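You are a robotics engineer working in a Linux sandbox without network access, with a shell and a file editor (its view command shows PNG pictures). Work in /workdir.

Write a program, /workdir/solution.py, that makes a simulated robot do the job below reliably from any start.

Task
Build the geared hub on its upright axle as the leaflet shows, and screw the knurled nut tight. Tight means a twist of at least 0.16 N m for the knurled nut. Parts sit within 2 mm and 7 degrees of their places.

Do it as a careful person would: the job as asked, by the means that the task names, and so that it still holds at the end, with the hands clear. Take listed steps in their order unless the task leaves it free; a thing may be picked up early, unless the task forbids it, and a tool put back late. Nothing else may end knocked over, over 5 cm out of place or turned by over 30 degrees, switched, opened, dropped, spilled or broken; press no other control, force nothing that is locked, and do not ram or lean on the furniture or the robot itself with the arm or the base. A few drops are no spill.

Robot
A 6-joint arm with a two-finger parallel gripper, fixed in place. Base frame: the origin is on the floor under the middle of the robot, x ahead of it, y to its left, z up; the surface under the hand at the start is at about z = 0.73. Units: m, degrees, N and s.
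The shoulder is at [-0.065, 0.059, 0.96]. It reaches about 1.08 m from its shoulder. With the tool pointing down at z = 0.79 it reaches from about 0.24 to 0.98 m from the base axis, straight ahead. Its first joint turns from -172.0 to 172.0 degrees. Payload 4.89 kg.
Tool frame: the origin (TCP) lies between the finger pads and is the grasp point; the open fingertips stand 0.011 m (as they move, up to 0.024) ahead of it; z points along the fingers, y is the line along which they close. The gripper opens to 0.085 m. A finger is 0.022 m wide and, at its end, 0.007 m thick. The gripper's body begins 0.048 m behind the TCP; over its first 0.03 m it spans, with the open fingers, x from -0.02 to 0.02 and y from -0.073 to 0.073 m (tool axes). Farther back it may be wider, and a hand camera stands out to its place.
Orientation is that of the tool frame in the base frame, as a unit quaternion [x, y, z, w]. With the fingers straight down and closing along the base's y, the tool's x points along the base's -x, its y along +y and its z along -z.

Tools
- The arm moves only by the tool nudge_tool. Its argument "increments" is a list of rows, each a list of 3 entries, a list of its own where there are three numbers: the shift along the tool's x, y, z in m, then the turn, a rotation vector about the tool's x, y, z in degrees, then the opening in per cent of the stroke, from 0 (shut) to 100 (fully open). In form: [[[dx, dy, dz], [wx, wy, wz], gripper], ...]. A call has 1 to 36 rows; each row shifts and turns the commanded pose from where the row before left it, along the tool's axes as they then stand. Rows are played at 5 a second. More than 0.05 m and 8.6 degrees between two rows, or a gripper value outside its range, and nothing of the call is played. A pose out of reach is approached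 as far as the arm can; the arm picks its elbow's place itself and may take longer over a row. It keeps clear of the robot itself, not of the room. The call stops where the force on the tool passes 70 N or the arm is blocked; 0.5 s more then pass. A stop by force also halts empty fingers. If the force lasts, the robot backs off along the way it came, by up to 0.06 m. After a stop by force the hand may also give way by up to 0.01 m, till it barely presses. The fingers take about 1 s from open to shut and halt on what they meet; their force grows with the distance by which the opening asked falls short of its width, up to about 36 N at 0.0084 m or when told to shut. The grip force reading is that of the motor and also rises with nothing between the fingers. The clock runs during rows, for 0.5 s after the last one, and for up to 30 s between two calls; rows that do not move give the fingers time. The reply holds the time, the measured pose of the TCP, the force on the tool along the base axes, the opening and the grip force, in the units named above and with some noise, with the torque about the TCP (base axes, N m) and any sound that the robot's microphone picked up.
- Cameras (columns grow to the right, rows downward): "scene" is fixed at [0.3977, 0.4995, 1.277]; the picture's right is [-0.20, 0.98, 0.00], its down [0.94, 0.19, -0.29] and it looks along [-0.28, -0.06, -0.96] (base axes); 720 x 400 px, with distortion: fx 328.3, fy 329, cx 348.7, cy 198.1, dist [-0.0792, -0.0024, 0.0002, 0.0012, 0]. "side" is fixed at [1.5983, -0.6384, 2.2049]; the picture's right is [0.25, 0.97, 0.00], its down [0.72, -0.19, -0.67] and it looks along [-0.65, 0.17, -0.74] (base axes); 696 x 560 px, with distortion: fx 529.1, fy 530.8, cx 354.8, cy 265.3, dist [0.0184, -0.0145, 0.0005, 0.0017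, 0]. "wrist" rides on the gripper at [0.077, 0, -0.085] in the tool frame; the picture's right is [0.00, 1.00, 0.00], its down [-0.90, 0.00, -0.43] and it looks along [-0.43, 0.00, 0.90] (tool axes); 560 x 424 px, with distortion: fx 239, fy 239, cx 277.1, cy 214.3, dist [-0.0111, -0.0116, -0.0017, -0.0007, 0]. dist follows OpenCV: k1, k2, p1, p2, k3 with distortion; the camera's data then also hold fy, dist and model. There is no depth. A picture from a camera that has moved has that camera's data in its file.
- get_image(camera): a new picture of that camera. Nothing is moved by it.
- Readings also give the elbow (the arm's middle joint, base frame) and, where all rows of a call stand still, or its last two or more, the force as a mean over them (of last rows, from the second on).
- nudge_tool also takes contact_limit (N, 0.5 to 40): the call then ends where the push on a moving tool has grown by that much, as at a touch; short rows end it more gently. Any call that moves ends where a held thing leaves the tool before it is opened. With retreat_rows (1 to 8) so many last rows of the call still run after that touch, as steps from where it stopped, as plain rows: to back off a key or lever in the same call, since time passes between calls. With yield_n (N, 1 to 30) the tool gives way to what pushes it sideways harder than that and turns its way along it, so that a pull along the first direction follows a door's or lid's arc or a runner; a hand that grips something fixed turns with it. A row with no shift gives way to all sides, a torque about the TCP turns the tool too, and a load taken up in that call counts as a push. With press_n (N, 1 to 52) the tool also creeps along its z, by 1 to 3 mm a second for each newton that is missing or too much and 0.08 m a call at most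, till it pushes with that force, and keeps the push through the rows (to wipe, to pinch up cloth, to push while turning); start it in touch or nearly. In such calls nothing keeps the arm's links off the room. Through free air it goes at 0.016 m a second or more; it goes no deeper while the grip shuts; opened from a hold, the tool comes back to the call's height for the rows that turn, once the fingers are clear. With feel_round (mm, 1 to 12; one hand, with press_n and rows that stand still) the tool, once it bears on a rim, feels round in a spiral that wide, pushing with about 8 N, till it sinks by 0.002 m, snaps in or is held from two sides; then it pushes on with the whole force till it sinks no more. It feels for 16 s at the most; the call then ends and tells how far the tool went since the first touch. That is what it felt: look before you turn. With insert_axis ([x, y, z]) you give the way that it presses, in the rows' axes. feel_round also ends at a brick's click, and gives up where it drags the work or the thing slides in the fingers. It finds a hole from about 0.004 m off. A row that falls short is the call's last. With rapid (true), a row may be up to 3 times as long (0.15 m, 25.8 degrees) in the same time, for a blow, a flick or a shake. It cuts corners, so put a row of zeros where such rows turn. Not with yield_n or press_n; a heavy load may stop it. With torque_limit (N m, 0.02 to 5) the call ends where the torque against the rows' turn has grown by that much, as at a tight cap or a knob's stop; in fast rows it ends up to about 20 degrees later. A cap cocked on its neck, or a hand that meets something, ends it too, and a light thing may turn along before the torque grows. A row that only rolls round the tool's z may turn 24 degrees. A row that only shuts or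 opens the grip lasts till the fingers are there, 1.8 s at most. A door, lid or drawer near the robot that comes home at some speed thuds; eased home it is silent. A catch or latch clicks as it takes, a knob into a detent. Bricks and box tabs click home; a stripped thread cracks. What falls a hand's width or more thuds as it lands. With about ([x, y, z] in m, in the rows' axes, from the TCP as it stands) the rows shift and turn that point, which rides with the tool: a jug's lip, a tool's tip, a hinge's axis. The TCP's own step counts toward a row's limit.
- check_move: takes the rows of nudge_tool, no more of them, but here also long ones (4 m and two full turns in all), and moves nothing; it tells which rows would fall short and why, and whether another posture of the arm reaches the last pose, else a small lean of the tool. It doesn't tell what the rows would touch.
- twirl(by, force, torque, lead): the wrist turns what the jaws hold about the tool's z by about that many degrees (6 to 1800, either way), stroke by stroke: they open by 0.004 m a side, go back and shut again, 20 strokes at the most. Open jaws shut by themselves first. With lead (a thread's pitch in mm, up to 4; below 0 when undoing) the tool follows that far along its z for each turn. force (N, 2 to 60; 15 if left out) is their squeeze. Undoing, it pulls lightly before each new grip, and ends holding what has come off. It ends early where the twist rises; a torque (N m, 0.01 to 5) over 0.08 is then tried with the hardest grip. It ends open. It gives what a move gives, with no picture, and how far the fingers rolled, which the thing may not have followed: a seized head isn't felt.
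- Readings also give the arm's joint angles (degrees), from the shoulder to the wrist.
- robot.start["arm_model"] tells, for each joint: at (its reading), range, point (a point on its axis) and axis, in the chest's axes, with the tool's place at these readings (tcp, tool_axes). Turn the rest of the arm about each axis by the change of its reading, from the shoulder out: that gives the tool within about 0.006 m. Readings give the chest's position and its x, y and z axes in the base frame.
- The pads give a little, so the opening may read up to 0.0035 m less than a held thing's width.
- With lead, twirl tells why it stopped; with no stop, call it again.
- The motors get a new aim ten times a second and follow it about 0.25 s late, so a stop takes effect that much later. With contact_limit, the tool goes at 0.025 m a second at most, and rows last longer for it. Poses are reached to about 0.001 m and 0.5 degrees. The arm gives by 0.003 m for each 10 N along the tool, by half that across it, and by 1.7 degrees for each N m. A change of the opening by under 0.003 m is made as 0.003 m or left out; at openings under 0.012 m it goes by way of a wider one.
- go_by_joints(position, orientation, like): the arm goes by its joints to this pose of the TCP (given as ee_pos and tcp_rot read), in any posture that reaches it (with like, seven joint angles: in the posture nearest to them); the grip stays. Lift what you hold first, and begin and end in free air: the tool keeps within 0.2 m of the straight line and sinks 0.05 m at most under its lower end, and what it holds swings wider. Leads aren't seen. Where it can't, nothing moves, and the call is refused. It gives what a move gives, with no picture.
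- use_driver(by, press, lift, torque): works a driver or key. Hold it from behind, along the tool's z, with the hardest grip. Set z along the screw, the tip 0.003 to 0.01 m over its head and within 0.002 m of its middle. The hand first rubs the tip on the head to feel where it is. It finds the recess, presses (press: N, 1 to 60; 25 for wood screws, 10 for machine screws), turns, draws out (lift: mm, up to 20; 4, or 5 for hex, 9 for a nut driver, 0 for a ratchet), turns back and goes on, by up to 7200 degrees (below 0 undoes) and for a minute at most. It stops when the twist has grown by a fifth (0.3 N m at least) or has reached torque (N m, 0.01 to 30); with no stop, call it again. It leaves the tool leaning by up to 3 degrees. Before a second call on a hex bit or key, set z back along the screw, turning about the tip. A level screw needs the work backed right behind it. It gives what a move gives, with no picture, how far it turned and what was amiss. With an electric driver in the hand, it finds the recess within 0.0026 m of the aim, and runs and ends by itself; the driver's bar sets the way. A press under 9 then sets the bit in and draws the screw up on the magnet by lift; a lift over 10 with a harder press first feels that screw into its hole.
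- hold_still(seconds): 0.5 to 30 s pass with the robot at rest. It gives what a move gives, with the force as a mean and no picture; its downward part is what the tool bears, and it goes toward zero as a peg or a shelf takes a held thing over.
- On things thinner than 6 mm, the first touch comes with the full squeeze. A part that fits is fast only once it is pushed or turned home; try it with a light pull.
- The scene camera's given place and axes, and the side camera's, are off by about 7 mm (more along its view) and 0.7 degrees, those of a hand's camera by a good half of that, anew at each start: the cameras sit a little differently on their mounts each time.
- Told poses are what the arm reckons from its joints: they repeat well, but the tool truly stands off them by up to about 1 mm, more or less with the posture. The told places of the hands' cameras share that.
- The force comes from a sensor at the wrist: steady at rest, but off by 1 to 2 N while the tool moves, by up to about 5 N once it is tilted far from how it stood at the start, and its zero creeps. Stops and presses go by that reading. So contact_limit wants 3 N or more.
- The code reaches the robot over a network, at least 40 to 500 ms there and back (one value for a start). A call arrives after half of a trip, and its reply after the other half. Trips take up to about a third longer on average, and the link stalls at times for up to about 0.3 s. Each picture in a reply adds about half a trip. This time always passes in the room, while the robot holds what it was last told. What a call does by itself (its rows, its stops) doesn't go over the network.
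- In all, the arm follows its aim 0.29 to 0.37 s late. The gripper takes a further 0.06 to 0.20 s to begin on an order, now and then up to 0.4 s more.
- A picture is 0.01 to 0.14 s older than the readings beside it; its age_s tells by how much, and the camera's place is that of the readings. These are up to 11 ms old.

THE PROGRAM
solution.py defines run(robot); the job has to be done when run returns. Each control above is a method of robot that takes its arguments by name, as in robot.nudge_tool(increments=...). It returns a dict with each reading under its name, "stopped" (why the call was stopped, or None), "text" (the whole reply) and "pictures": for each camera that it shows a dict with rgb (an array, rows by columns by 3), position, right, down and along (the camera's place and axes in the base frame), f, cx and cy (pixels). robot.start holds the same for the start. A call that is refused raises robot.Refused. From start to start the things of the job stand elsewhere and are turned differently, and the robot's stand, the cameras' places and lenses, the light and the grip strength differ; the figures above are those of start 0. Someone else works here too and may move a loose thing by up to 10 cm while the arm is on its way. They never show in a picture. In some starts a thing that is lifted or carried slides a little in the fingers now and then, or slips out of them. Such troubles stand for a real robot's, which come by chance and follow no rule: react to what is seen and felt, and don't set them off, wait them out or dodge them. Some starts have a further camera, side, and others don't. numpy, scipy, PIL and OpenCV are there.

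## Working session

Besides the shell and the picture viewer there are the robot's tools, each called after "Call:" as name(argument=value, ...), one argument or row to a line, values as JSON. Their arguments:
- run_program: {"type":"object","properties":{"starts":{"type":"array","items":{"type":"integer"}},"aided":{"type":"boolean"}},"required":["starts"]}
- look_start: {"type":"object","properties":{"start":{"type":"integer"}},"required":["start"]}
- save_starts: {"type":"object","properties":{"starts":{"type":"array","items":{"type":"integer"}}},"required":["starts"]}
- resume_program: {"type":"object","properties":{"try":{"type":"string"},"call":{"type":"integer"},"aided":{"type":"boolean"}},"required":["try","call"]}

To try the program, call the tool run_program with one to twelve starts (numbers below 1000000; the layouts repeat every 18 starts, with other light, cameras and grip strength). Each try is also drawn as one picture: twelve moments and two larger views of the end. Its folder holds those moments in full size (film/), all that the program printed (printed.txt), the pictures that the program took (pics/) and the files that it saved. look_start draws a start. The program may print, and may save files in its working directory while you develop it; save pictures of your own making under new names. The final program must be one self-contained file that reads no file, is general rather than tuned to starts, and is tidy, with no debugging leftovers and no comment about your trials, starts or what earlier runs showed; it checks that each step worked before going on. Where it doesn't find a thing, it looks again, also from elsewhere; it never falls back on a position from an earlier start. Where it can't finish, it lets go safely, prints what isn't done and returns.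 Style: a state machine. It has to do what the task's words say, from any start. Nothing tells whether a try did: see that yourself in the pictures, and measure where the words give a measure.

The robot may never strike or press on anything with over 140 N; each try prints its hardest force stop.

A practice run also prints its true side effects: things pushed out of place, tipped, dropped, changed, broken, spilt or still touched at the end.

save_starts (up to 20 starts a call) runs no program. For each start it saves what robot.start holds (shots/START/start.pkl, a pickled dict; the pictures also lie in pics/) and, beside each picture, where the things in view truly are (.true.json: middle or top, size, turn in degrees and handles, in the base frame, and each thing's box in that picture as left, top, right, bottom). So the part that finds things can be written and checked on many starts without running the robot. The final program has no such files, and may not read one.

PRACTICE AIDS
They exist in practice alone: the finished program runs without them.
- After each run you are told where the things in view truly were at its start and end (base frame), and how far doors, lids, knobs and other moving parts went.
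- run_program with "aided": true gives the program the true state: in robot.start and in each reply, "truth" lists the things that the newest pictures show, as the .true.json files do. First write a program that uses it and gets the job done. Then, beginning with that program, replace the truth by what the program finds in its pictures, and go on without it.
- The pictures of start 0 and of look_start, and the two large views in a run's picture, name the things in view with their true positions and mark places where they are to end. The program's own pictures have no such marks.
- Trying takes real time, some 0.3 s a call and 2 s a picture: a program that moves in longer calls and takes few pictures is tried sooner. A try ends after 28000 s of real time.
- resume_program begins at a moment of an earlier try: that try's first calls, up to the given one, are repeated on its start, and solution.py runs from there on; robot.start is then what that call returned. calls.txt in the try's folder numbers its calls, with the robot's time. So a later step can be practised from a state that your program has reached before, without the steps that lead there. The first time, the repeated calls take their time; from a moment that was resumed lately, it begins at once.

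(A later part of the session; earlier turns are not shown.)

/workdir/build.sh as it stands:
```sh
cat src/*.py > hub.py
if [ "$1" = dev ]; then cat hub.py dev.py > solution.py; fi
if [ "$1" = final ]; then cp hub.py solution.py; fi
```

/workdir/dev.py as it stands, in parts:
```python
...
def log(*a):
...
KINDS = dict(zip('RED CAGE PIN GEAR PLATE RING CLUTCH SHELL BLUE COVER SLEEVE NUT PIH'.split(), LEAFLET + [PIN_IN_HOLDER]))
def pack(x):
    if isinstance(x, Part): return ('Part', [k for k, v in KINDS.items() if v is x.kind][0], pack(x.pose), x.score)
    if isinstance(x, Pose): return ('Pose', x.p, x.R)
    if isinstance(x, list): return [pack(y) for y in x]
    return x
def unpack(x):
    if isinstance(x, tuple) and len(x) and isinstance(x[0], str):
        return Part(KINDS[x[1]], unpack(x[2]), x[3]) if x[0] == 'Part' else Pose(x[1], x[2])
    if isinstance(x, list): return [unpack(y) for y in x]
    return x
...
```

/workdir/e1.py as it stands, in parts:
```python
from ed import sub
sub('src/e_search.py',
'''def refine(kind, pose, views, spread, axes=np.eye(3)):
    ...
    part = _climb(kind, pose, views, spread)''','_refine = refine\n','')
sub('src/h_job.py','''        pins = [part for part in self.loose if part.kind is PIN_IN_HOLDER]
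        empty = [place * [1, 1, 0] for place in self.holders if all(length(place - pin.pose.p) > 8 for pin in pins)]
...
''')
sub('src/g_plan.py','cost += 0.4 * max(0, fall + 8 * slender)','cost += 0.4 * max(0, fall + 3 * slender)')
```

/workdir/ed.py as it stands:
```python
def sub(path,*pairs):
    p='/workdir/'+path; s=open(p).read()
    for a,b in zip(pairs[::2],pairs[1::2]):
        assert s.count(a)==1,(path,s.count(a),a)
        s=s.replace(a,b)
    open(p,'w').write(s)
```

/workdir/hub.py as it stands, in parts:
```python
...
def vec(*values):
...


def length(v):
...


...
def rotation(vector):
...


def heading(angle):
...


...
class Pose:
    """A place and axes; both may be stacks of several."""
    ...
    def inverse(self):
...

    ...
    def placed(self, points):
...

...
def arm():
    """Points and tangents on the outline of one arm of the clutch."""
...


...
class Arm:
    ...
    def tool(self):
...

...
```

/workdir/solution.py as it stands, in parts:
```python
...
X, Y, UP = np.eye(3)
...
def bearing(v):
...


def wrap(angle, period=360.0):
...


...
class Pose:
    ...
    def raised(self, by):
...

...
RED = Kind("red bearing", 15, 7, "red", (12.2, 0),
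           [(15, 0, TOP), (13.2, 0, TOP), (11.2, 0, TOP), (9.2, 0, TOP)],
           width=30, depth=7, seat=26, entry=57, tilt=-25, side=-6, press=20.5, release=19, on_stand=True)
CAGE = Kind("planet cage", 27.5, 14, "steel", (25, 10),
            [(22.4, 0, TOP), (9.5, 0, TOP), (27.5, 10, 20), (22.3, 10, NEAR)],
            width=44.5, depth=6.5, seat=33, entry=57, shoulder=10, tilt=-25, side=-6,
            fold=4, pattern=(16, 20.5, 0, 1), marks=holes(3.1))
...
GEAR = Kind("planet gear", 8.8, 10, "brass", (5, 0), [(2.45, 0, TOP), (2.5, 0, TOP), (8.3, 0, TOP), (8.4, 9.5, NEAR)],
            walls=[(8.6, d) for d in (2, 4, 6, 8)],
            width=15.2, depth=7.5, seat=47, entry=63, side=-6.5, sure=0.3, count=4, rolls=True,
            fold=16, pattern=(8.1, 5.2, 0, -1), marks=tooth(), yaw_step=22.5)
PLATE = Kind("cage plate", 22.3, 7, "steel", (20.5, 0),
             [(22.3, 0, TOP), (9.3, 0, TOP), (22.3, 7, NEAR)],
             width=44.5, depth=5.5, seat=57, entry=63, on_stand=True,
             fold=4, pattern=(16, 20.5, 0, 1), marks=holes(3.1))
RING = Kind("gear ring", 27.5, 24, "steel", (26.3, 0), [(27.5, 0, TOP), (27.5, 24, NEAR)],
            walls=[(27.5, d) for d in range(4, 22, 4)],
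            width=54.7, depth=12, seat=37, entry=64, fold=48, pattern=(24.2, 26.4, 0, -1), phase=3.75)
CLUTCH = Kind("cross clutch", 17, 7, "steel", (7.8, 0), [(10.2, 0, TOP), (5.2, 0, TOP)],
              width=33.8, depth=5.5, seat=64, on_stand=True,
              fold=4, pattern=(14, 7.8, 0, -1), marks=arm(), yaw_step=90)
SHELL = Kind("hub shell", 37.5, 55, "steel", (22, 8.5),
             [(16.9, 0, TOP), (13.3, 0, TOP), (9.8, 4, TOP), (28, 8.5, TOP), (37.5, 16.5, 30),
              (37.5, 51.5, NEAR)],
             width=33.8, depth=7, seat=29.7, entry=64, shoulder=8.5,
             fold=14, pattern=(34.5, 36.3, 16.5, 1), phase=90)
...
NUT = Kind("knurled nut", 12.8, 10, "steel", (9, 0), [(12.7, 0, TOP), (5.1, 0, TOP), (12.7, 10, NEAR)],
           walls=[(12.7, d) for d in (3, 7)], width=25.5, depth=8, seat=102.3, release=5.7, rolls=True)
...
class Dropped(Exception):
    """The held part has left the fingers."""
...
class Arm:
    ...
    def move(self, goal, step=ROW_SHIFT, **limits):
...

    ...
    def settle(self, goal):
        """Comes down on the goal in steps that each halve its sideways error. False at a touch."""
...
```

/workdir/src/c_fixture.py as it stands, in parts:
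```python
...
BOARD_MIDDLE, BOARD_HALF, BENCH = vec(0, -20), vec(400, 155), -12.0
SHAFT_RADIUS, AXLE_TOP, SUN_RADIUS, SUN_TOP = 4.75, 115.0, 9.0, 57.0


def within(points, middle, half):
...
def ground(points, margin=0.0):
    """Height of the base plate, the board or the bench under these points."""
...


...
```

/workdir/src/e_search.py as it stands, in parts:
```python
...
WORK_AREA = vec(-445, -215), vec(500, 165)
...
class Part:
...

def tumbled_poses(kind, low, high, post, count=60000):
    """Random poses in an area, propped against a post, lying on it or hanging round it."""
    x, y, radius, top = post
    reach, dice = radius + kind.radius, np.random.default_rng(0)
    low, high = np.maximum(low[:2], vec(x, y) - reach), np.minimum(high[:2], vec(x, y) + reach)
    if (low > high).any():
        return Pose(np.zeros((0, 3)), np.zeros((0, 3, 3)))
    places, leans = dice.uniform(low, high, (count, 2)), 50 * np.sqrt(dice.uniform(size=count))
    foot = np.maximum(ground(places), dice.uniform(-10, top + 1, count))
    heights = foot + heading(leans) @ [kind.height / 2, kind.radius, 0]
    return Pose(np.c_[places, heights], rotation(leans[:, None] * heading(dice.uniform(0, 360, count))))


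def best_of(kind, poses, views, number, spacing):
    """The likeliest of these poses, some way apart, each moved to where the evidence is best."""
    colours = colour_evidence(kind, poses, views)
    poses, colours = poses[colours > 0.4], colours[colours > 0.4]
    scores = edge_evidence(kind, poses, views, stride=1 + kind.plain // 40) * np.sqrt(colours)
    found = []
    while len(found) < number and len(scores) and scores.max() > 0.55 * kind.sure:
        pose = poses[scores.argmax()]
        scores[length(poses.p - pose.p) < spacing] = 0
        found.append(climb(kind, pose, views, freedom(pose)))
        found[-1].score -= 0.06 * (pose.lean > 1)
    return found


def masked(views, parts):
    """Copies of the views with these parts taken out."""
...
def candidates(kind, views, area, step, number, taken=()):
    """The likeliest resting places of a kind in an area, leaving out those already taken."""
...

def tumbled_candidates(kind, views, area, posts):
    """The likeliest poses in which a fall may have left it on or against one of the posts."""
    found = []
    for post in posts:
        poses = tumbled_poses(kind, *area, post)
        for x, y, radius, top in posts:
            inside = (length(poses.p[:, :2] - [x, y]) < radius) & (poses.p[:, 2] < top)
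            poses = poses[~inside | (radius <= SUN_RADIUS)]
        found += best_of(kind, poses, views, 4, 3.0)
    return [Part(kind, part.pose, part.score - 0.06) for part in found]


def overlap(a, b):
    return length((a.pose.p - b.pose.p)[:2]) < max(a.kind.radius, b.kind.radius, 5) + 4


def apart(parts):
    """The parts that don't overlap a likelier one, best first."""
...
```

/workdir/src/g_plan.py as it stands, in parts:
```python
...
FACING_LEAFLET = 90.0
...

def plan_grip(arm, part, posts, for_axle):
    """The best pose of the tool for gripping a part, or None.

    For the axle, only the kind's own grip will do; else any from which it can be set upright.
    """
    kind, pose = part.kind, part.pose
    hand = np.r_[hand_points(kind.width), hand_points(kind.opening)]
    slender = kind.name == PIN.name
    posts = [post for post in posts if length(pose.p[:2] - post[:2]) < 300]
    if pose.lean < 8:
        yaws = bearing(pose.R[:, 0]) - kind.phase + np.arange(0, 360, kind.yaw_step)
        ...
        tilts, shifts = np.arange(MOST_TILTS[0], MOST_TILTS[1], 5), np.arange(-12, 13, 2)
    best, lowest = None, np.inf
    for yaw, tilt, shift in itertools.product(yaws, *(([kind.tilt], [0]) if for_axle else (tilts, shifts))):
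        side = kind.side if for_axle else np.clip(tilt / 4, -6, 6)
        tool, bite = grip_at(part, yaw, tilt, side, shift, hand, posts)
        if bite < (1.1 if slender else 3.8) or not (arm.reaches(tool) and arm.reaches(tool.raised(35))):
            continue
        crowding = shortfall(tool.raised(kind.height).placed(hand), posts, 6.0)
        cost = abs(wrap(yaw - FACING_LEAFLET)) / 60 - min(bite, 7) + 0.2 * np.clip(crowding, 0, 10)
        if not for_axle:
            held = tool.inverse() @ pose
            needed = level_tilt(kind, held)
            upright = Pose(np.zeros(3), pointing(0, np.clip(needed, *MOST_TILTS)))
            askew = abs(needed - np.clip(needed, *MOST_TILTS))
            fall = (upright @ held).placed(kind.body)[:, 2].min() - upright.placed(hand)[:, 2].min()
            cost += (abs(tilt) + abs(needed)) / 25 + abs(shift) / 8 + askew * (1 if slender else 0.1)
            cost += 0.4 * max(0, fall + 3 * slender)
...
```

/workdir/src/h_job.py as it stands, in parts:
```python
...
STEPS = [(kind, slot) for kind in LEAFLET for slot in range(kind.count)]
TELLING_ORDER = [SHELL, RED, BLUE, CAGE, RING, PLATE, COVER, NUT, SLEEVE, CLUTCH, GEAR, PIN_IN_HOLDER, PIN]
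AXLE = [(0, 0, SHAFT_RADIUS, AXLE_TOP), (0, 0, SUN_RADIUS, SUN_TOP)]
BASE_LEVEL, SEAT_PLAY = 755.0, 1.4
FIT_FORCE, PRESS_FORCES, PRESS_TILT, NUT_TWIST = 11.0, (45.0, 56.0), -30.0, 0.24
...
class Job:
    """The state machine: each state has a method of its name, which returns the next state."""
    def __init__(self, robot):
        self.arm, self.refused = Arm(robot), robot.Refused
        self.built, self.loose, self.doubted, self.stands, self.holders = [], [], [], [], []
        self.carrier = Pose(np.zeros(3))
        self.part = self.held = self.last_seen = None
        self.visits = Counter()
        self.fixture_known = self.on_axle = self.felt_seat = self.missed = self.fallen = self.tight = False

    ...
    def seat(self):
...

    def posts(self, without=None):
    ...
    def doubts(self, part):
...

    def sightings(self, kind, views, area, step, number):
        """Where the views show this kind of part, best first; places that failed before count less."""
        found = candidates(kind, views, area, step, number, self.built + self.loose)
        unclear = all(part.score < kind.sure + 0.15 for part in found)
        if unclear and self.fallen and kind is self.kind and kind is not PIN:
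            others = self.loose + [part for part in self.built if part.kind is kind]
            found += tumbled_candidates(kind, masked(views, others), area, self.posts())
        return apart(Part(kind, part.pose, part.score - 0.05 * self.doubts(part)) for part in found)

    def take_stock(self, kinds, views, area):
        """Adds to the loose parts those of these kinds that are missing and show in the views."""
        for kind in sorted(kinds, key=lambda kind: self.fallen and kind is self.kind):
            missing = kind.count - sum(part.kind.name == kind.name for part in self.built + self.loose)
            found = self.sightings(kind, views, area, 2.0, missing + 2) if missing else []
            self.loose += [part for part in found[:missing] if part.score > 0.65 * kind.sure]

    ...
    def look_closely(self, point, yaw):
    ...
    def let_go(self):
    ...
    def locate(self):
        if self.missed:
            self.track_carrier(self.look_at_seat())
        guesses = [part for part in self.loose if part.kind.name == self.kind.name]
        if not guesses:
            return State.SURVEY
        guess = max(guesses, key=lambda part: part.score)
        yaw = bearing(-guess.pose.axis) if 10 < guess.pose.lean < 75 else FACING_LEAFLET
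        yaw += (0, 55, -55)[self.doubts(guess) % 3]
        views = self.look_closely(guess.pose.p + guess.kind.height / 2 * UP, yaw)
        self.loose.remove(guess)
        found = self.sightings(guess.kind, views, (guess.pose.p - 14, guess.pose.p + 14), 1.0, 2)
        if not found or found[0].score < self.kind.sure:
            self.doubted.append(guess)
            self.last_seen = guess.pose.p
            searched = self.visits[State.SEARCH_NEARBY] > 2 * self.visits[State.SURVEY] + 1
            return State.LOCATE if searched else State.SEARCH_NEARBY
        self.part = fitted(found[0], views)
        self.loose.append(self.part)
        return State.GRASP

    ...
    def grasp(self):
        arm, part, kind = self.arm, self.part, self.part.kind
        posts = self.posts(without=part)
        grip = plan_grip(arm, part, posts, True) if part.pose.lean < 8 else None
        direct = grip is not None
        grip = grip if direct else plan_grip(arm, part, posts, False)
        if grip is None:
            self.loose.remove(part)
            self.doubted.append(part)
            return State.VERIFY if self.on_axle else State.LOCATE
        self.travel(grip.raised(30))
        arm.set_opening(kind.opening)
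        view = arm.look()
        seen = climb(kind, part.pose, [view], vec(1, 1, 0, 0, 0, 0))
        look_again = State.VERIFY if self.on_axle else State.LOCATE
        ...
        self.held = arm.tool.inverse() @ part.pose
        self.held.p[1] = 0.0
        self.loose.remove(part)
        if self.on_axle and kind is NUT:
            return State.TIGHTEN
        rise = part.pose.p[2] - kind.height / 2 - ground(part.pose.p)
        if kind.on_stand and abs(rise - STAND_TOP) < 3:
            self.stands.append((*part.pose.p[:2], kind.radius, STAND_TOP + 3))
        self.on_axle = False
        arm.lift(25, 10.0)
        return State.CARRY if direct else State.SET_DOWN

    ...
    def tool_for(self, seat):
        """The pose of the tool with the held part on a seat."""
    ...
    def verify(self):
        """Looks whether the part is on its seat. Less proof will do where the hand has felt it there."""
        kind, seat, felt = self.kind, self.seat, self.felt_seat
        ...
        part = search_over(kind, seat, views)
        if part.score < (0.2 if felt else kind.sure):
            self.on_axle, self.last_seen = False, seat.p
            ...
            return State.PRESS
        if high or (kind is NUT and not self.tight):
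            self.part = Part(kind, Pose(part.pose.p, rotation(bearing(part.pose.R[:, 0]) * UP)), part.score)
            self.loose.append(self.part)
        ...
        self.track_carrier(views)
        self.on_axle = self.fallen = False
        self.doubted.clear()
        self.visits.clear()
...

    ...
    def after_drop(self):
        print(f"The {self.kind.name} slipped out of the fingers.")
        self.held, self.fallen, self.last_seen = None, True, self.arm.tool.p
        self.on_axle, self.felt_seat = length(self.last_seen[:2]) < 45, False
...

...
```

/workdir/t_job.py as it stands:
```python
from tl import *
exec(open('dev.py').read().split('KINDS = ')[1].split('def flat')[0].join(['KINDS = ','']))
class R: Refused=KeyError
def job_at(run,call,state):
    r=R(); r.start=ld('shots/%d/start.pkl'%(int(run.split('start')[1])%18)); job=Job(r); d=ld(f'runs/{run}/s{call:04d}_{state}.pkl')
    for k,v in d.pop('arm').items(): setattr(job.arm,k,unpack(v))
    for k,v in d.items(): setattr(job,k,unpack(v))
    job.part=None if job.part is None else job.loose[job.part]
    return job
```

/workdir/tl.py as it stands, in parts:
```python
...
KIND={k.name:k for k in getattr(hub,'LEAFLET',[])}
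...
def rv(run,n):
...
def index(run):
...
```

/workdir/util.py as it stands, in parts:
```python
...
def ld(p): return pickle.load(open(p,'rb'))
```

View /workdir/t.png

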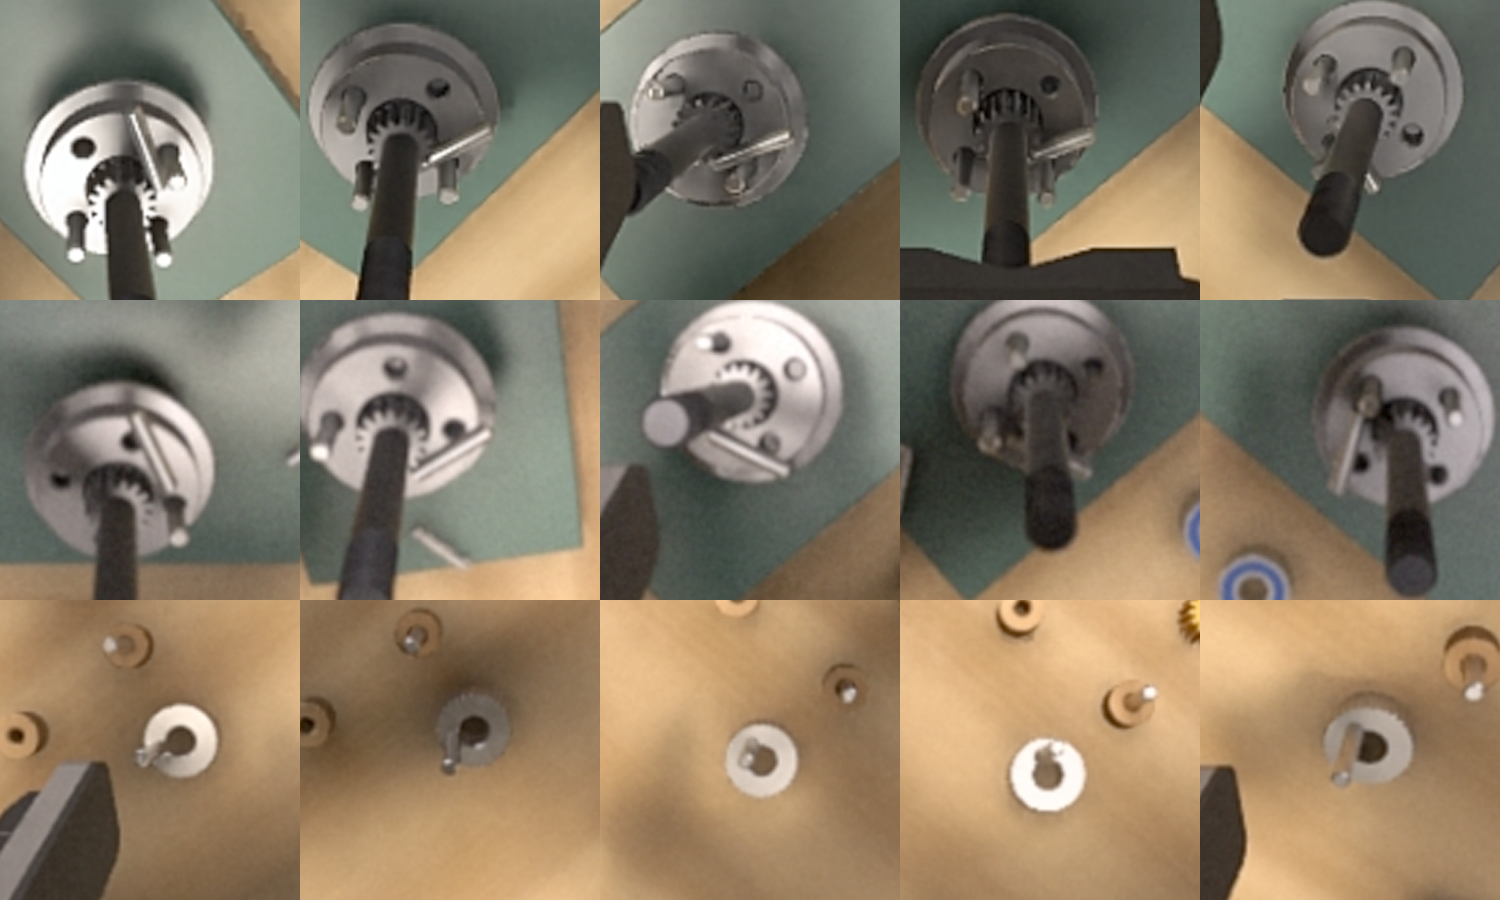

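```bash
cd /workdir && export OMP_NUM_THREADS=1 OPENBLAS_NUM_THREADS=1 && python - <<'E'
from ed import sub
s=open('src/e_search.py').read()
a=s.index('def tumbled_poses('); b=s.index('def best_of(')
s=s[:a]+'''def fallen_poses(kind, low, high, post, count=60000):
    """Random poses in an area: some that lean on a post or hang round it, and some that rest on its top."""
    middle, (radius, top), dice = vec(*post[:2]), post[2:], np.random.default_rng(0)
    box = np.clip(middle + (radius + kind.radius) * vec([-1], [1]), low[:2], high[:2])
    places = dice.uniform(*box, (count * (box[0] < box[1]).all(), 2))
    ways, leans, feet = dice.uniform([0, 0, -10], [360, 50 ** 2, top + 1], (len(places), 3)).T

    def poses(leans, feet):
        heights = feet + heading(leans) @ [kind.height / 2, kind.width / 2 if kind.rolls else kind.radius, 0]
        return Pose(np.c_[places, heights], rotation(leans[:, None] * heading(ways)))

    perched = poses(90.0 * kind.rolls * (feet > (top - 10) / 5), top)
    return poses(np.sqrt(leans), np.maximum(feet, ground(places))), perched[length(places - middle) < radius]


'''+s[b:]
a=s.index('def tumbled_candidates('); b=s.index('def overlap(')
s=s[:a]+'''def fallen_candidates(kind, views, area, posts, known):
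    """The likeliest poses in which a fall may have left it, on or against one of the posts."""
    found, others = [], masked(views, known)
    for post in posts:
        leaning, perched = fallen_poses(kind, *area, post)
        for poses, seen_in, possible in ((leaning, others, kind is not PIN), (perched, views, post not in AXLE)):
            for x, y, radius, top in posts:
                inside = (length(poses.p[:, :2] - [x, y]) < radius) & (poses.p[:, 2] < top)
                poses = poses[~inside | (radius <= SUN_RADIUS and poses is leaning)]
            if possible and len(poses.p):
                found += best_of(kind, poses, seen_in, 4, 3.0)
    return [Part(kind, part.pose, part.score - 0.06) for part in found]


'''+s[b:]
s=s.replace('''            for x, y, radius, top in posts:
                inside = (length(poses.p[:, :2] - [x, y]) < radius) & (poses.p[:, 2] < top)
                poses = poses[~inside | (radius <= SUN_RADIUS and poses is leaning)]
''','''            for x, y, radius, top in (other for other in posts if other not in AXLE):
                poses = poses[(length(poses.p[:, :2] - [x, y]) > radius) | (poses.p[:, 2] > top)]
''')
open('src/e_search.py','w').write(s)
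sub('src/c_fixture.py','''SHAFT_RADIUS, AXLE_TOP, SUN_RADIUS, SUN_TOP = 4.75, 115.0, 9.0, 57.0
''','''SHAFT_RADIUS, AXLE_TOP, SUN_RADIUS, SUN_TOP = 4.75, 115.0, 9.0, 57.0
AXLE = [(0, 0, SHAFT_RADIUS, AXLE_TOP), (0, 0, SUN_RADIUS, SUN_TOP)]  # as posts: x, y, radius and top
''')
sub('src/h_job.py','''AXLE = [(0, 0, SHAFT_RADIUS, AXLE_TOP), (0, 0, SUN_RADIUS, SUN_TOP)]
''','',
'''        if unclear and self.fallen and kind is self.kind and kind is not PIN:
            others = self.loose + [part for part in self.built if part.kind is kind]
            found += tumbled_candidates(kind, masked(views, others), area, self.posts())
''','''        if unclear and kind is self.fallen:
            known = self.loose + [part for part in self.built if part.kind is kind]
            found += fallen_candidates(kind, views, area, self.posts(), known)
''',
'key=lambda kind: self.fallen and kind is self.kind','key=lambda kind: kind is self.fallen',
'self.missed = self.fallen = self.tight','self.missed = self.tight',
'self.part = self.held = self.last_seen = None','self.part = self.held = self.last_seen = self.fallen = None',
'        self.on_axle = self.fallen = False\n','        self.on_axle = False\n',
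'self.held, self.fallen, self.last_seen = None, True, self.arm.tool.p','self.held, self.fallen, self.last_seen = None, self.kind, self.arm.tool.p')
sub('dev.py','''def pack(x):
''','''def pack(x):
    if isinstance(x, Kind): return ('Kind', [k for k, v in KINDS.items() if v is x][0])
''','''        return Part(KINDS[x[1]]''','''        return KINDS[x[1]] if x[0] == 'Kind' else Part(KINDS[x[1]]''')
E
sh build.sh; cat > t_tum.py <<'E'
from t_job import *
def show(C,n=3): return [(c.pose.p.round(1).tolist(),round(c.pose.lean),round(float(c.score),2)) for c in apart(C)[:n]]
def test(run,call,state='SEARCH_NEARBY'):
    job=job_at(run,call,state); job.fallen=job.kind
    I=[(n,s,ld(f'runs/{run}/v{n:03d}.pkl')['call']) for n,s,_ in index(run)]
    V=[rv(run,n) for n,s,c in I if c>call][:dict(SEARCH_NEARBY=4,SURVEY=12)[state]]
    area = np.clip(job.last_seen[:2] + vec(-150, 150)[:, None], *WORK_AREA) if state!='SURVEY' else WORK_AREA
    known=job.loose+job.built; T={}
    for v in V:
        for t in v.truth:
            if t[0]==job.kind.name and not any(k.kind.name==t[0] and length(k.pose.p-t[1])<5 for k in known): T[tuple(t[1].round())]=t[2]
    t0=time.time(); R=candidates(job.kind,V,area,2.0,3,known); F=fallen_candidates(job.kind,V,area,job.posts(),job.loose+[p for p in job.built if p.kind is job.kind])
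    ok=lambda c:any(length(c.pose.p-vec(*p))<6 for p in T)
    print(run[4:],call,job.kind.name,[(list(map(int,p)),t) for p,t in T.items()],'rest',show([c for c in R if ok(c)],1),'fall',show([c for c in F if ok(c)],1),'FALSE',show([c for c in R if not ok(c)],1),show([c for c in F if not ok(c)],1),'%.0fs'%(time.time()-t0),flush=True)
    return job,V,F
if __name__=='__main__':
    for run in sys.argv[1:]:
        fs=sorted(glob.glob(f'runs/{run}/s*.pkl')); armed=False
        for f in sorted(fs,key=lambda f:(int(f.split('/s')[-1][:4]),os.path.getmtime(f))):
            if 'AFTER_DROP' in f: armed=True
            if 'SEARCH_NEARBY' in f and armed: armed=False; test(run,int(f.split('/s')[-1][:4]))
E
(python t_tum.py 032_start18 032_start22 032_start26 032_start33 032_start28 > p1.out 2>&1 &  python t_tum.py 032_start25 032_start29 032_start31 > p2.out 2>&1; wait); cat p1.out p2.out | sed 's/planet //; s/, /,/g' | cut -c1-230
```

```text
Still running in the background as job /tmp/bash_jobs.1000/74851e2c7e3d (pid 21172).bash: 21180 Killed                     python t_tum.py 032_start25 032_start29 032_start31 > p2.out 2>&1
```

```bash
cd /workdir && kill -- -$(cat /tmp/bash_jobs.1000/74851e2c7e3d/pid); sleep 1; cat p1.out p2.out | sed 's/planet //; s/, /,/g' | cut -c1-230; free -m; ps aux --sort=-rss | head -4 | cut -c1-150
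```

```text
start18 83 red bearing [([-44,-41,18],0)] rest [([-44.4,-41.4,16.5],0,0.88)] fall [] FALSE [([-42.5,-39.9,24.5],0,0.55)] [] 2s
start18 423 cage [([-51,-26,22],0)] rest [([-52.2,-26.7,20.0],0,0.86)] fall [] FALSE [] [] 3s
start18 493 pin [([126,-66,13],0)] rest [([126.5,-65.6,12.0],0,0.73)] fall [] FALSE [([13.9,-161.7,2.4],90,0.28)] [([-119.9,74.4,27.0],0,0.42)] 3s
start18 524 pin [([225,-126,13],0)] rest [([224.7,-125.7,12.0],0,0.46)] fall [] FALSE [] [([207.7,14.9,16.5],90,0.35)] 3s
start18 598 pin [([78,-35,13],0)] rest [([77.5,-35.3,12.0],0,0.34)] fall [] FALSE [] [([-124.3,61.5,17.5],90,0.26)] 4s
start18 672 pin [([40,14,17],90)] rest [([40.7,13.0,15.4],90,0.54)] fall [] FALSE [([14.1,22.2,15.4],90,0.46)] [([-124.2,61.2,17.5],90,0.28)] 3s
start18 781 pin [([126,-66,13],0)] rest [([125.5,-66.0,12.0],0,0.61)] fall [] FALSE [([13.7,-157.0,2.4],90,0.31)] [([20.2,-14.6,49.4],90,0.6)] 4s
start18 818 pin [([-5,14,50],90)] rest [] fall [([-6.3,13.5,49.4],90,0.27)] FALSE [([2.8,27.9,15.4],90,0.44)] [([-121.4,65.2,17.5],90,0.38)] 4s
start22 80 red bearing [([-131,-115,11],0)] rest [([-130.0,-114.6,11.5],0,0.87)] fall [([-129.2,-113.9,14.5],0,0.77)] FALSE [([-131.6,-117.4,3.5],0,0.63)] [] 2s
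start22 242 pin [([-31,-84,2],90)] rest [([-29.9,-83.8,2.4],90,0.69)] fall [] FALSE [] [([-136.8,73.6,17.5],90,0.27)] 4s
start22 312 pin [([62,0,16],90),([-31,-84,2],90)] rest [([-30.4,-84.0,2.4],90,0.55)] fall [] FALSE [] [([-124.5,60.3,17.5],90,0.27)] 4s
start22 410 pin [([8,14,49],90),([62,0,16],90)] rest [([62.9,0.4,15.4],90,0.4)] fall [([8.2,8.1,49.4],90,0.31)] FALSE [] [([-136.9,73.9,17.5],90,0.29)] 5s
start26 189 pin [([157,-98,2],90)] rest [([158.1,-97.2,2.4],90,0.7)] fall [] FALSE [([-19.4,37.6,25.0],0,0.61)] [([12.0,-24.5,49.4],90,0.68)] 3s
start26 314 pin [([137,-91,22],0)] rest [] fall [] FALSE [([15.1,-162.7,2.4],90,0.2)] [([27.8,-4.6,49.4],90,0.65)] 4s
start33 431 gear [([1,-16,62],0)] rest [] fall [([2.0,-16.3,62.0],0,0.23)] FALSE [] [([101.2,-38.2,15.0],0,0.19)] 4s
start28 191 pin [([105,-59,12],0)] rest [([104.7,-58.0,12.0],0,0.73)] fall [] FALSE [] [([-54.0,107.9,12.5],90,0.43)] 3s
start28 367 pin [([50,-43,16],90)] rest [([49.9,-42.6,15.4],90,0.3)] fall [] FALSE [([4.8,27.9,15.4],90,0.42)] [([-120.7,64.6,17.5],90,0.37)] 4s
start28 544 gear [([-17,-34,19],0)] rest [([-17.6,-32.8,18.0],0,0.75)] fall [([-17.7,-32.1,19.2],7,0.58)] FALSE [([2.6,-157.2,5.0],0,0.26)] [([3.0,-156.0,13.2],21,0.33)] 4s
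start28 705 cage plate [([-117,-21,11],20)] rest [([-117.5,-21.3,11.5],0,0.79)] fall [([-118.7,-21.1,10.0],23,0.77)] FALSE [([-119.8,-20.7,3.5],0,0.74)] [([10.4,-19.2,117.2],46,0.18)] 6s
start28 801 gear ring [([-123,-62,16],9)] rest [([-124.5,-63.9,12.0],0,0.67)] fall [([-122.1,-61.8,17.2],9,0.7)] FALSE [] [([12.8,-4.8,93.3],47,0.34)] 14s
start28 897 cross clutch [([-57,32,17],0)] rest [([-57.4,32.6,16.5],0,0.71)] fall [] FALSE [([-57.1,31.5,24.5],0,0.69)] [([-58.7,111.4,13.5],0,0.76)] 7s
start28 961 hub shell [([-285,-25,27],0)] rest [([-285.7,-24.9,27.5],0,0.73)] fall [] FALSE [] [([-37.1,-2.0,82.5],41,0.12)] 7s
start28 1051 blue bearing [([164,-57,4],0)] rest [([163.3,-56.5,4.0],0,0.88)] fall [] FALSE [] [] 2s
               total        used        free      shared  buff/cache   available
Mem:            3984         348        3393          13         466        3635
Swap:              0           0           0
USER       PID %CPU %MEM    VSZ   RSS TTY      STAT START   TIME COMMAND
root         1  0.4  0.3  66328 13984 ?        S<Ll 01:42   4:37 /process_api --firecracker-init --addr 0.0.0.0:2024 --max-ws-buffer-size 32768 --bloc
agent    21205  0.0  0.1   7112  4232 ?        R    20:36   0:00 ps aux --sort=-rss
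```

```bash
cd /workdir && export OMP_NUM_THREADS=1 OPENBLAS_NUM_THREADS=1 && (ulimit -v 2500000; timeout 120 python -X faulthandler -c "
import faulthandler; faulthandler.dump_traceback_later(40,exit=True)
import sys; sys.argv=['x','032_start25']
exec(open('t_tum.py').read())" 2>&1 | tail -20 | cut -c1-200)
```

```text
Traceback (most recent call last):
  File "<string>", line 4, in <module>
    exec(open('t_tum.py').read())
    ~~~~^^^^^^^^^^^^^^^^^^^^^^^^^
  File "<string>", line 21, in <module>
  File "<string>", line 6, in test
  File "/workdir/tl.py", line 40, in rv
    v=View(pic,Pose(*d['tool']),Pose(*d['mount']),d['opening']); v.rgb=pic['rgb']; v.d=d; v.site=Pose(*d['site'])
  File "/workdir/hub.py", line 151, in __init__
    self.tensor = cv2.merge([xx - yy, 2 * xy, xx + yy])
                  ~~~~~~~~~^^^^^^^^^^^^^^^^^^^^^^^^^^^^
cv2.error: OpenCV(4.12.0) /io/opencv/modules/core/src/alloc.cpp:73: error: (-4:Insufficient memory) Failed to allocate 2849280 bytes in function 'OutOfMemoryError'
```

```bash
cd /workdir && export OMP_NUM_THREADS=1 OPENBLAS_NUM_THREADS=1 && python - <<'E'
from ed import sub
s=open('src/e_search.py').read()
a=s.index('def fallen_poses('); b=s.index('def best_of(')
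s=s[:a]+'''def tumbled_poses(kind, low, high, post, count=60000):
    """Random poses in an area that lean on a post, lie on it or hang round it."""
    middle, (radius, top), dice = vec(*post[:2]), post[2:], np.random.default_rng(0)
    box = np.clip(middle + (radius + kind.radius) * vec([-1], [1]), low[:2], high[:2])
    places = dice.uniform(*box, (count * (box[0] < box[1]).all(), 2))
    ways, shares, feet = dice.uniform([0, 0, -10], [360, 1, top + 1], (len(places), 3)).T
    leans = 50 * np.sqrt(shares)
    heights = np.maximum(feet, ground(places)) + heading(leans) @ [kind.height / 2, kind.radius, 0]
    return Pose(np.c_[places, heights], rotation(leans[:, None] * heading(ways)))


'''+s[b:]
a=s.index('def fallen_candidates('); b=s.index('def overlap(')
s=s[:a]+'''def tumbled_candidates(kind, views, area, posts):
    """The likeliest poses in which a fall may have left it, on or against one of the posts."""
    found = []
    for post in posts:
        poses = tumbled_poses(kind, *area, post)
        for x, y, radius, top in (other for other in posts if other not in AXLE):
            poses = poses[(length(poses.p[:, :2] - [x, y]) > radius) | (poses.p[:, 2] > top)]
        found += best_of(kind, poses, views, 4, 3.0)
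    return [Part(kind, part.pose, part.score - 0.06) for part in found]


'''+s[b:]
open('src/e_search.py','w').write(s)
sub('src/h_job.py','''        if unclear and kind is self.fallen:
''','''        if unclear and kind is self.fallen and kind is not PIN:
''','fallen_candidates(kind, views, area, self.posts(), known)','tumbled_candidates(kind, masked(views, known), area, self.posts())')
sub('t_tum.py',"V=[rv(run,n) for n,s,c in I if c>call][:dict(SEARCH_NEARBY=4,SURVEY=12)[state]]","V=[rv(run,n) for n in [n for n,s,c in I if c>call][:dict(SEARCH_NEARBY=4,SURVEY=12)[state]]]",
"F=fallen_candidates(job.kind,V,area,job.posts(),job.loose+[p for p in job.built if p.kind is job.kind])","F=tumbled_candidates(job.kind,masked(V,job.loose+[p for p in job.built if p.kind is job.kind]),area,job.posts()) if job.kind is not PIN else []")
E
sh build.sh; cat > t_loc.py <<'E'
import sys,re,glob,numpy as np
for f in sorted(sum([glob.glob(f'runs/{a}*/log.txt') for a in sys.argv[1:]],[])):
    for l in open(f):
        m=re.match(r'  located (.*) (\[.*?\]) lean (\S+) spin \S+ score (\S+) TRUE (\[.*?\]) tilt (\S+)',l)
        if m:
            d=np.array(eval(m[2]))-eval(m[5]); t=float(m[6]); t=min(t,180-t)
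            if np.abs(d).max()>2 or abs(float(m[3])-t)>7: print(f[5:-8],m[1],m[2],'err',d.round(1),'lean',m[3],m[6],'score',m[4])
E
python t_loc.py 031 032; for r in runs/031* runs/032*; do echo -n "${r#runs/} "; grep -oE "^[A-Z_]+ " $r/log.txt | sort | uniq -c | awk '{printf "%s=%s ", substr($2,1,6), $1}'; echo; done
```

```text
032_start18 planet pin [22.67, -165.55, 2.44] err [  21.4 -150.2  -49.1] lean 90.0 0 score 0.43
031_start1 CALIBR=1 CARRY=18 FIND_F=1 FINISH=1 GRASP=23 INSERT=18 LOCATE=23 PRESS=2 SET_DO=5 SURVEY=1 TIGHTE=1 VERIFY=18 
031_start14 CALIBR=1 CARRY=18 FIND_F=1 FINISH=1 GRASP=18 INSERT=18 LOCATE=19 PRESS=2 SEARCH=1 SURVEY=1 TIGHTE=1 VERIFY=18 
031_start16 BACK_O=1 CALIBR=1 CARRY=18 FIND_F=1 FINISH=1 GRASP=19 INSERT=18 LOCATE=20 PRESS=2 SEARCH=1 SURVEY=1 TIGHTE=1 VERIFY=18 
031_start2 CALIBR=1 CARRY=18 FIND_F=1 FINISH=1 GRASP=19 INSERT=18 LOCATE=19 PRESS=2 SET_DO=1 SURVEY=1 TIGHTE=1 VERIFY=18 
031_start27 AFTER_=1 CALIBR=1 CARRY=19 FIND_F=1 FINISH=1 GRASP=23 INSERT=18 LOCATE=24 PRESS=2 SEARCH=2 SET_DO=3 SURVEY=1 TIGHTE=1 VERIFY=19 
031_start3 CALIBR=1 CARRY=18 FIND_F=1 FINISH=1 GRASP=20 INSERT=18 LOCATE=20 PRESS=2 SET_DO=2 SURVEY=1 TIGHTE=1 VERIFY=18 
031_start5 AFTER_=1 CALIBR=1 CARRY=1 FIND_F=1 FINISH=1 GRASP=1 LOCATE=5 SEARCH=1 SURVEY=5 VERIFY=1 
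031_start6 CALIBR=1 CARRY=18 FIND_F=1 FINISH=1 GRASP=22 INSERT=18 LOCATE=23 PRESS=2 SEARCH=1 SET_DO=3 SURVEY=1 TIGHTE=1 VERIFY=18 
032_start18 AFTER_=8 CALIBR=1 CARRY=12 FIND_F=1 FINISH=1 GRASP=27 INSERT=5 LOCATE=41 PRESS=1 SEARCH=15 SET_DO=10 SURVEY=6 VERIFY=11 
032_start22 AFTER_=5 CALIBR=1 CARRY=9 FIND_F=1 FINISH=1 GRASP=12 INSERT=4 LOCATE=19 PRESS=1 SEARCH=6 SET_DO=3 SURVEY=6 VERIFY=8 
032_start25 AFTER_=9 CALIBR=1 CARRY=22 FIND_F=1 FINISH=1 GRASP=25 INSERT=13 LOCATE=34 PRESS=1 SEARCH=11 SET_DO=3 SURVEY=7 VERIFY=20 
032_start26 AFTER_=2 CALIBR=1 CARRY=7 FIND_F=1 FINISH=1 GRASP=8 INSERT=5 LOCATE=18 PRESS=1 SEARCH=7 SET_DO=1 SURVEY=6 VERIFY=5 
032_start28 AFTER_=12 CALIBR=1 CARRY=29 FIND_F=1 FINISH=1 GRASP=35 INSERT=17 LOCATE=40 PRESS=2 SEARCH=14 SET_DO=5 SURVEY=2 TIGHTE=1 VERIFY=27 
032_start29 AFTER_=12 CALIBR=1 CARRY=29 FIND_F=1 FINISH=1 GRASP=34 INSERT=17 LOCATE=36 PRESS=2 SEARCH=13 SET_DO=4 SURVEY=1 TIGHTE=1 VERIFY=26 
032_start31 AFTER_=5 CALIBR=1 CARRY=14 FIND_F=1 FINISH=1 GRASP=16 INSERT=9 LOCATE=26 PRESS=1 SEARCH=9 SET_DO=2 SURVEY=6 VERIFY=13 
032_start33 AFTER_=1 CALIBR=1 CARRY=10 FIND_F=1 FINISH=1 GRASP=10 INSERT=9 LOCATE=18 PRESS=1 SEARCH=4 SURVEY=6 VERIFY=10 
```

```bash
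cd /workdir && export OMP_NUM_THREADS=1 OPENBLAS_NUM_THREADS=1 && python - <<'E'
from ed import sub
sub('src/h_job.py','''        if unclear and kind is self.fallen and kind is not PIN:
            known = self.loose + [part for part in self.built if part.kind is kind]
            found += tumbled_candidates(kind, masked(views, known), area, self.posts())
''','''        if unclear and kind is self.kind and kind.count == 1:
            found += tumbled_candidates(kind, masked(views, self.loose), area, self.posts())
''',
'''        for kind in sorted(kinds, key=lambda kind: kind is self.fallen):
''','''        for kind in kinds:
''',
'self.part = self.held = self.last_seen = self.fallen = None','self.part = self.held = self.last_seen = None',
'self.held, self.fallen, self.last_seen = None, self.kind, self.arm.tool.p','self.held, self.last_seen = None, self.arm.tool.p')
E
cat > t_mv.py <<'E'
from tl import *
for run in sorted(sum([[f[5:] for f in glob.glob(f'runs/{a}*')] for a in sys.argv[1:]],[])):
    last={}
    for f in sorted(glob.glob(f'runs/{run}/v*.pkl')):
        d=ld(f)
        if d['state'] in('FIND_FIXTURE','CALIBRATE') : continue
        inv=Pose(*d['site']).inverse(); now={}
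        for t in d['truth'] or []:
            if t['name'] in KIND: now.setdefault(t['name'],[]).append(inv.placed(1e3*vec(*t['centre'])[None])[0])
        for nm,ps in now.items():
            old=last.setdefault(nm,[])
            for p in ps:
                if not any(length(p-q)<4 for q,_ in old):
                    cur=STEPS[min(d['step'],17)][0].name
                    if len(old)>=KIND[nm].count and length(p[:2])>30 and (nm!=cur or d['state'] in('LOCATE','GRASP') and not handled):
                        q,w=min(old,key=lambda o:length(o[0]-p)); print(run,nm,q.round(),'->',p.round(),'last seen',w,'now',(d['state'],d['step'],d['call']),'' if nm==cur else 'NOT TARGET')
                    old.append([p,None])
                for o in old:
                    if length(p-o[0])<4: o[1]=(d['state'],d['step'],d['call'])
        handled=d['state'] in('CARRY','SEARCH_NEARBY','GRASP') if d['state']!='LOCATE' else globals().get('handled',False)
E
sh build.sh; python t_mv.py 028 029 031 032 | cut -c1-190
```

```text
029_start11 planet cage [  26. -145.    6.] -> [  87. -108.    6.] last seen ('LOCATE', 1, 139) now ('GRASP', 1, 143) 
029_start12 planet gear [-174. -161.    5.] -> [-174.  -97.    5.] last seen ('GRASP', 0, 68) now ('CARRY', 0, 77) NOT TARGET
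029_start6 planet gear [375.  -9.   5.] -> [352.  58.   5.] last seen ('LOCATE', 8, 372) now ('GRASP', 8, 376) 
031_start14 planet gear [ 205. -152.    5.] -> [194. -81.   5.] last seen ('VERIFY', 7, 378) now ('LOCATE', 8, 381) 
031_start27 planet gear [ 24. 132.   5.] -> [50. 94.  5.] last seen ('GRASP', 6, 380) now ('GRASP', 6, 380) 
032_start29 planet gear [ 320. -195.   -7.] -> [ 264. -198.   -7.] last seen ('LOCATE', 8, 486) now ('GRASP', 8, 490) 
```

```bash
cd /workdir && cat > t_ov.py <<'E'
import sys,re,glob,numpy as np,collections
D=collections.defaultdict(list)
for f in sorted(sum([glob.glob(f'runs/{a}*/log.txt') for a in sys.argv[1:]],[])):
    for l in open(f):
        m=re.match(r'  over (.*?) (\[.*?\]) lean (\S+) spin (\S+) score (\S+) off (\[.*?\]) TRUE (\[.*?\]) tilt (\S+) yaw (\S+)',l)
        if m and np.abs(np.array(eval(m[2]))-eval(m[7])).max()<4: D[m[1]].append((float(m[4]),float(m[9]),float(m[5]),eval(m[6])[2],float(m[3])))
for k,P in (('red bearing',0),('planet cage',90),('planet pin',0),('planet gear',22.5),('cage plate',90),('gear ring',7.5),('cross clutch',90),('hub shell',360/14),('blue bearing',0),('dust cover',0),('axle sleeve',0),('knurled nut',0)):
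    A=np.array(D[k]); w=lambda a:(a+P/2)%P-P/2
    print(k,len(A),'score',np.percentile(A[:,2],[0,10,50]).round(2),'dz',np.percentile(A[:,3],[0,50,100]).round(1),'lean max',A[:,4].max(), *(['spin-true',np.sort(w(A[:,0]-A[:,1])).round(0)[[0,1,len(A)//2,-2,-1]],'true',np.sort(w(A[:,1])).round(0)[[0,1,len(A)//2,-2,-1]]] if P else []))
E
python t_ov.py 028 029 031 032
```

```text
red bearing 30 score [0.34 0.72 0.74] dz [-1.  -0.2 22.1] lean max 9.8
planet cage 29 score [0.8  0.82 0.85] dz [-1.  -0.5  0.3] lean max 1.6 spin-true [-1. -1.  0.  1.  1.] true [-14.   0.   0.   1.   1.]
planet pin 111 score [0.32 0.39 0.48] dz [-1.5  0.   1.5] lean max 6.5
planet gear 94 score [0.23 0.32 0.4 ] dz [-0.9  0.   1.1] lean max 5.2 spin-true [-11. -11. -10.  11.  11.] true [-11. -11.  -9.  11.  11.]
cage plate 21 score [0.66 0.69 0.72] dz [-0.8 -0.4  1. ] lean max 2.7 spin-true [-4. -4.  4.  4.  5.] true [-2. -2.  0.  2.  3.]
gear ring 19 score [0.39 0.45 0.66] dz [-0.2  0.4  1.7] lean max 6.1 spin-true [-4. -3.  2.  4.  4.] true [-1. -0.  0.  2.  3.]
cross clutch 19 score [0.63 0.64 0.67] dz [-0.8 -0.3  0.2] lean max 2.7 spin-true [-1. -1. -0.  0.  0.] true [0. 0. 0. 0. 0.]
hub shell 18 score [0.72 0.73 0.75] dz [-1.  -0.2  0. ] lean max 1.0 spin-true [-13. -13. -12.  12.  13.] true [-2. -2. -1.  0.  0.]
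blue bearing 18 score [0.79 0.79 0.8 ] dz [-0.3  0.4  1. ] lean max 6.3
dust cover 18 score [0.84 0.85 0.87] dz [-0.9 -0.2  0.3] lean max 2.4
axle sleeve 18 score [0.65 0.68 0.74] dz [-1.1 -0.2  0.6] lean max 4.0
knurled nut 17 score [0.74 0.76 0.77] dz [-0.7 -0.3  0.4] lean max 3.1
```

View /workdir/runs/031_start2/film.png

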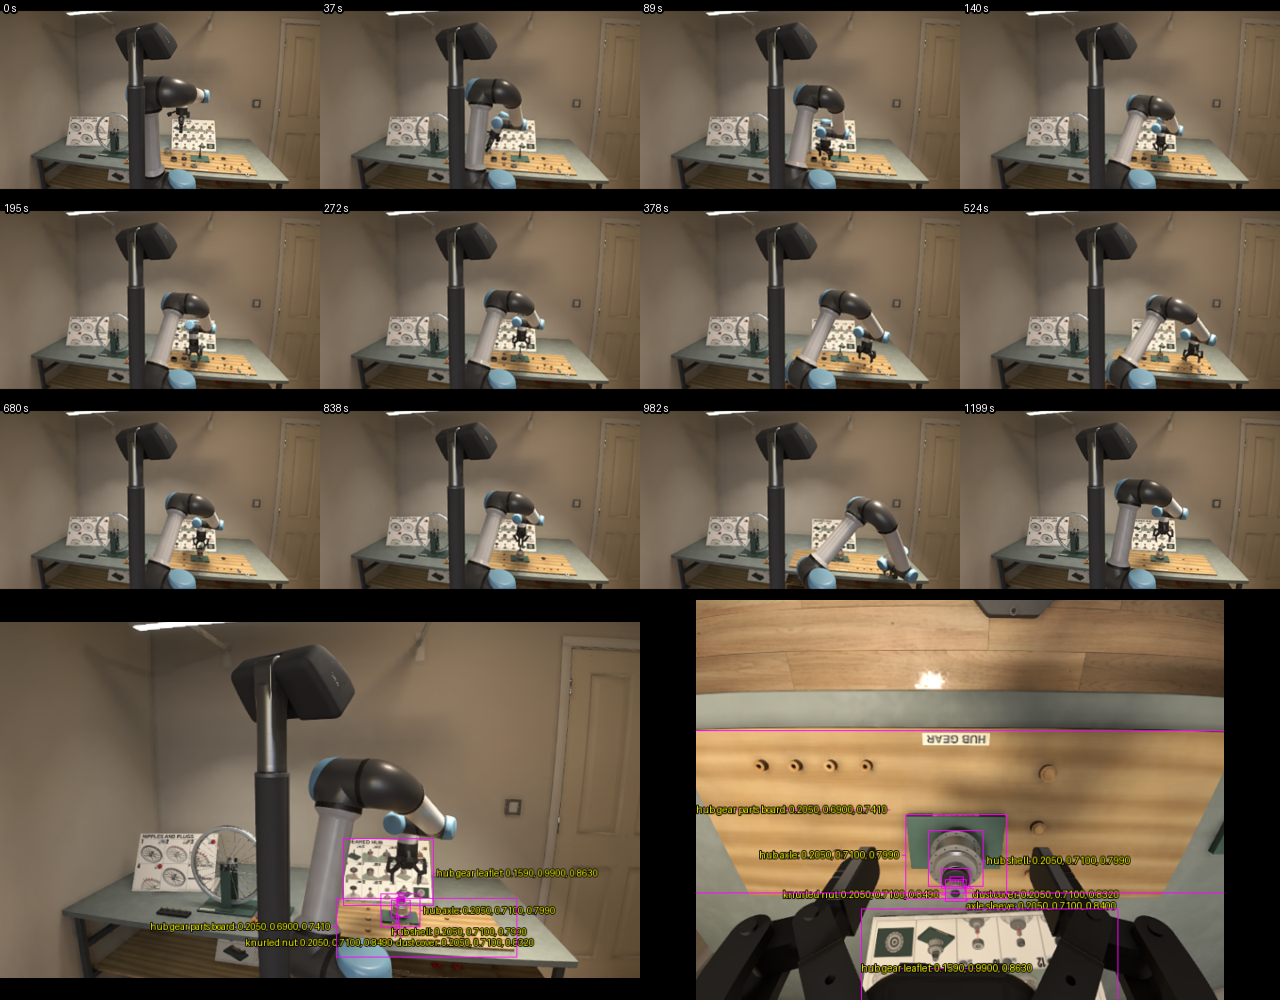

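```bash
cd /workdir && export OMP_NUM_THREADS=1 OPENBLAS_NUM_THREADS=1 && grep -h -A12 "^AFTER_DROP" runs/032*/log.txt | grep "  over" | awk '{for(i=1;i<=NF;i++) if($i=="score") printf "%s:%s ", $3, $(i+1)}'; echo; python - <<'E'
from ed import sub
sub('src/g_plan.py','def plan_grip(arm, part, posts, for_axle):','def plan_grip(arm, part, posts, facing, for_axle):',
'''    """The best pose of the tool for gripping a part, or None.
''','''    """The best pose of the tool for gripping a part, facing about this way, or None.
''',
'cost = abs(wrap(yaw - FACING_LEAFLET)) / 60 -','cost = abs(wrap(yaw - facing)) / 60 -')
sub('src/h_job.py','''        posts = self.posts(without=part)
        grip = plan_grip(arm, part, posts, True) if part.pose.lean < 8 else None
        direct = grip is not None
        grip = grip if direct else plan_grip(arm, part, posts, False)
''','''        posts, facing = self.posts(without=part), FACING_LEAFLET + self.other_way(part)
        grip = plan_grip(arm, part, posts, facing, True) if part.pose.lean < 8 else None
        direct = grip is not None
        grip = grip if direct else plan_grip(arm, part, posts, facing, False)
''',
'''        yaw += (0, 55, -55)[self.doubts(guess) % 3]
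        views = self.look_closely(guess.pose.p + guess.kind.height / 2 * UP, yaw)
''','''        views = self.look_closely(guess.pose.p + guess.kind.height / 2 * UP, yaw + self.other_way(guess))
''',
'''    def sightings(self''','''    def other_way(self, part):
        """A turn of the hand that differs from that of the last failure at this place."""
        return (0, 55, -55)[self.doubts(part) % 3]

    def sightings(self''',
'(0.2 if felt else kind.sure)','(0.15 if felt else kind.sure)',
'''        if high or (kind is NUT and not self.tight):
''','''        turn = bearing(part.pose.R[:, 0]) - bearing(seat.R[:, 0])
        turned = kind in (CAGE, CLUTCH, SHELL) and not felt and abs(wrap(turn, 360 / kind.fold)) > 5
        if high or turned or (kind is NUT and not self.tight):
''')
E
cat > stress2.py <<'E'

# practice only: lets each part go once just over its place, turned or off-centre, to try the regrip
_insert = Job.insert
STRESS = dict(done=set())
def insert(self):
    arm, step, kind = self.arm, len(self.built), self.kind
    dice = STRESS.setdefault('dice', np.random.default_rng(int(arm.first_view.image.sum()) % 100000))
    if step not in STRESS['done'] and step not in (2, 3, 4, 6, 7, 8):
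        STRESS['done'].add(step)
        goal = self.tool_for(self.seat)
        play = {RED: 3, CAGE: 3, PLATE: 3, RING: 12, SHELL: 4, PIN: 1, GEAR: 1}.get(kind, 0)
        height = dice.uniform(70, 100) if play else 108
        twist = dice.uniform(12, 35) * dice.choice([-1, 1]) if kind is not SHELL else 11
        aim = Pose(self.seat.p + play * dice.uniform(0.3, 1) * heading(dice.uniform(0, 360)), rotation(twist * UP)) @ Pose(goal.p - self.seat.p, goal.R)
        arm.move(aim.raised(AXLE_TOP + 10 - kind.seat)); arm.settle(aim.raised(height - kind.seat)); self.let_go()
        log('  forced drop from', height, 'twist', twist)
        raise Dropped()
    return _insert(self)
Job.insert = insert
E
sh build.sh dev; cat stress2.py >> solution.py; python -c "import solution"
```

```text
bearing:0.06 cage:0.10 pin:0.11 pin:0.13 pin:0.12 pin:0.11 cage:0.80 pin:0.10 pin:0.10 pin:0.08 pin:0.09 pin:0.15 gear:0.05 gear:0.17 plate:0.12 clutch:0.30 shell:0.12 pin:0.09 pin:0.12 gear:0.03 gear:0.37 plate:0.11 ring:0.37 clutch:0.37 cover:0.34 sleeve:0.36 nut:0.27 pin:0.10 pin:0.10 gear:0.42 gear:0.13 plate:0.10 clutch:0.35 bearing:0.14 cover:0.31 nut:0.26 pin:0.09 pin:0.13 gear:0.04 gear:0.12 gear:0.15 
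```

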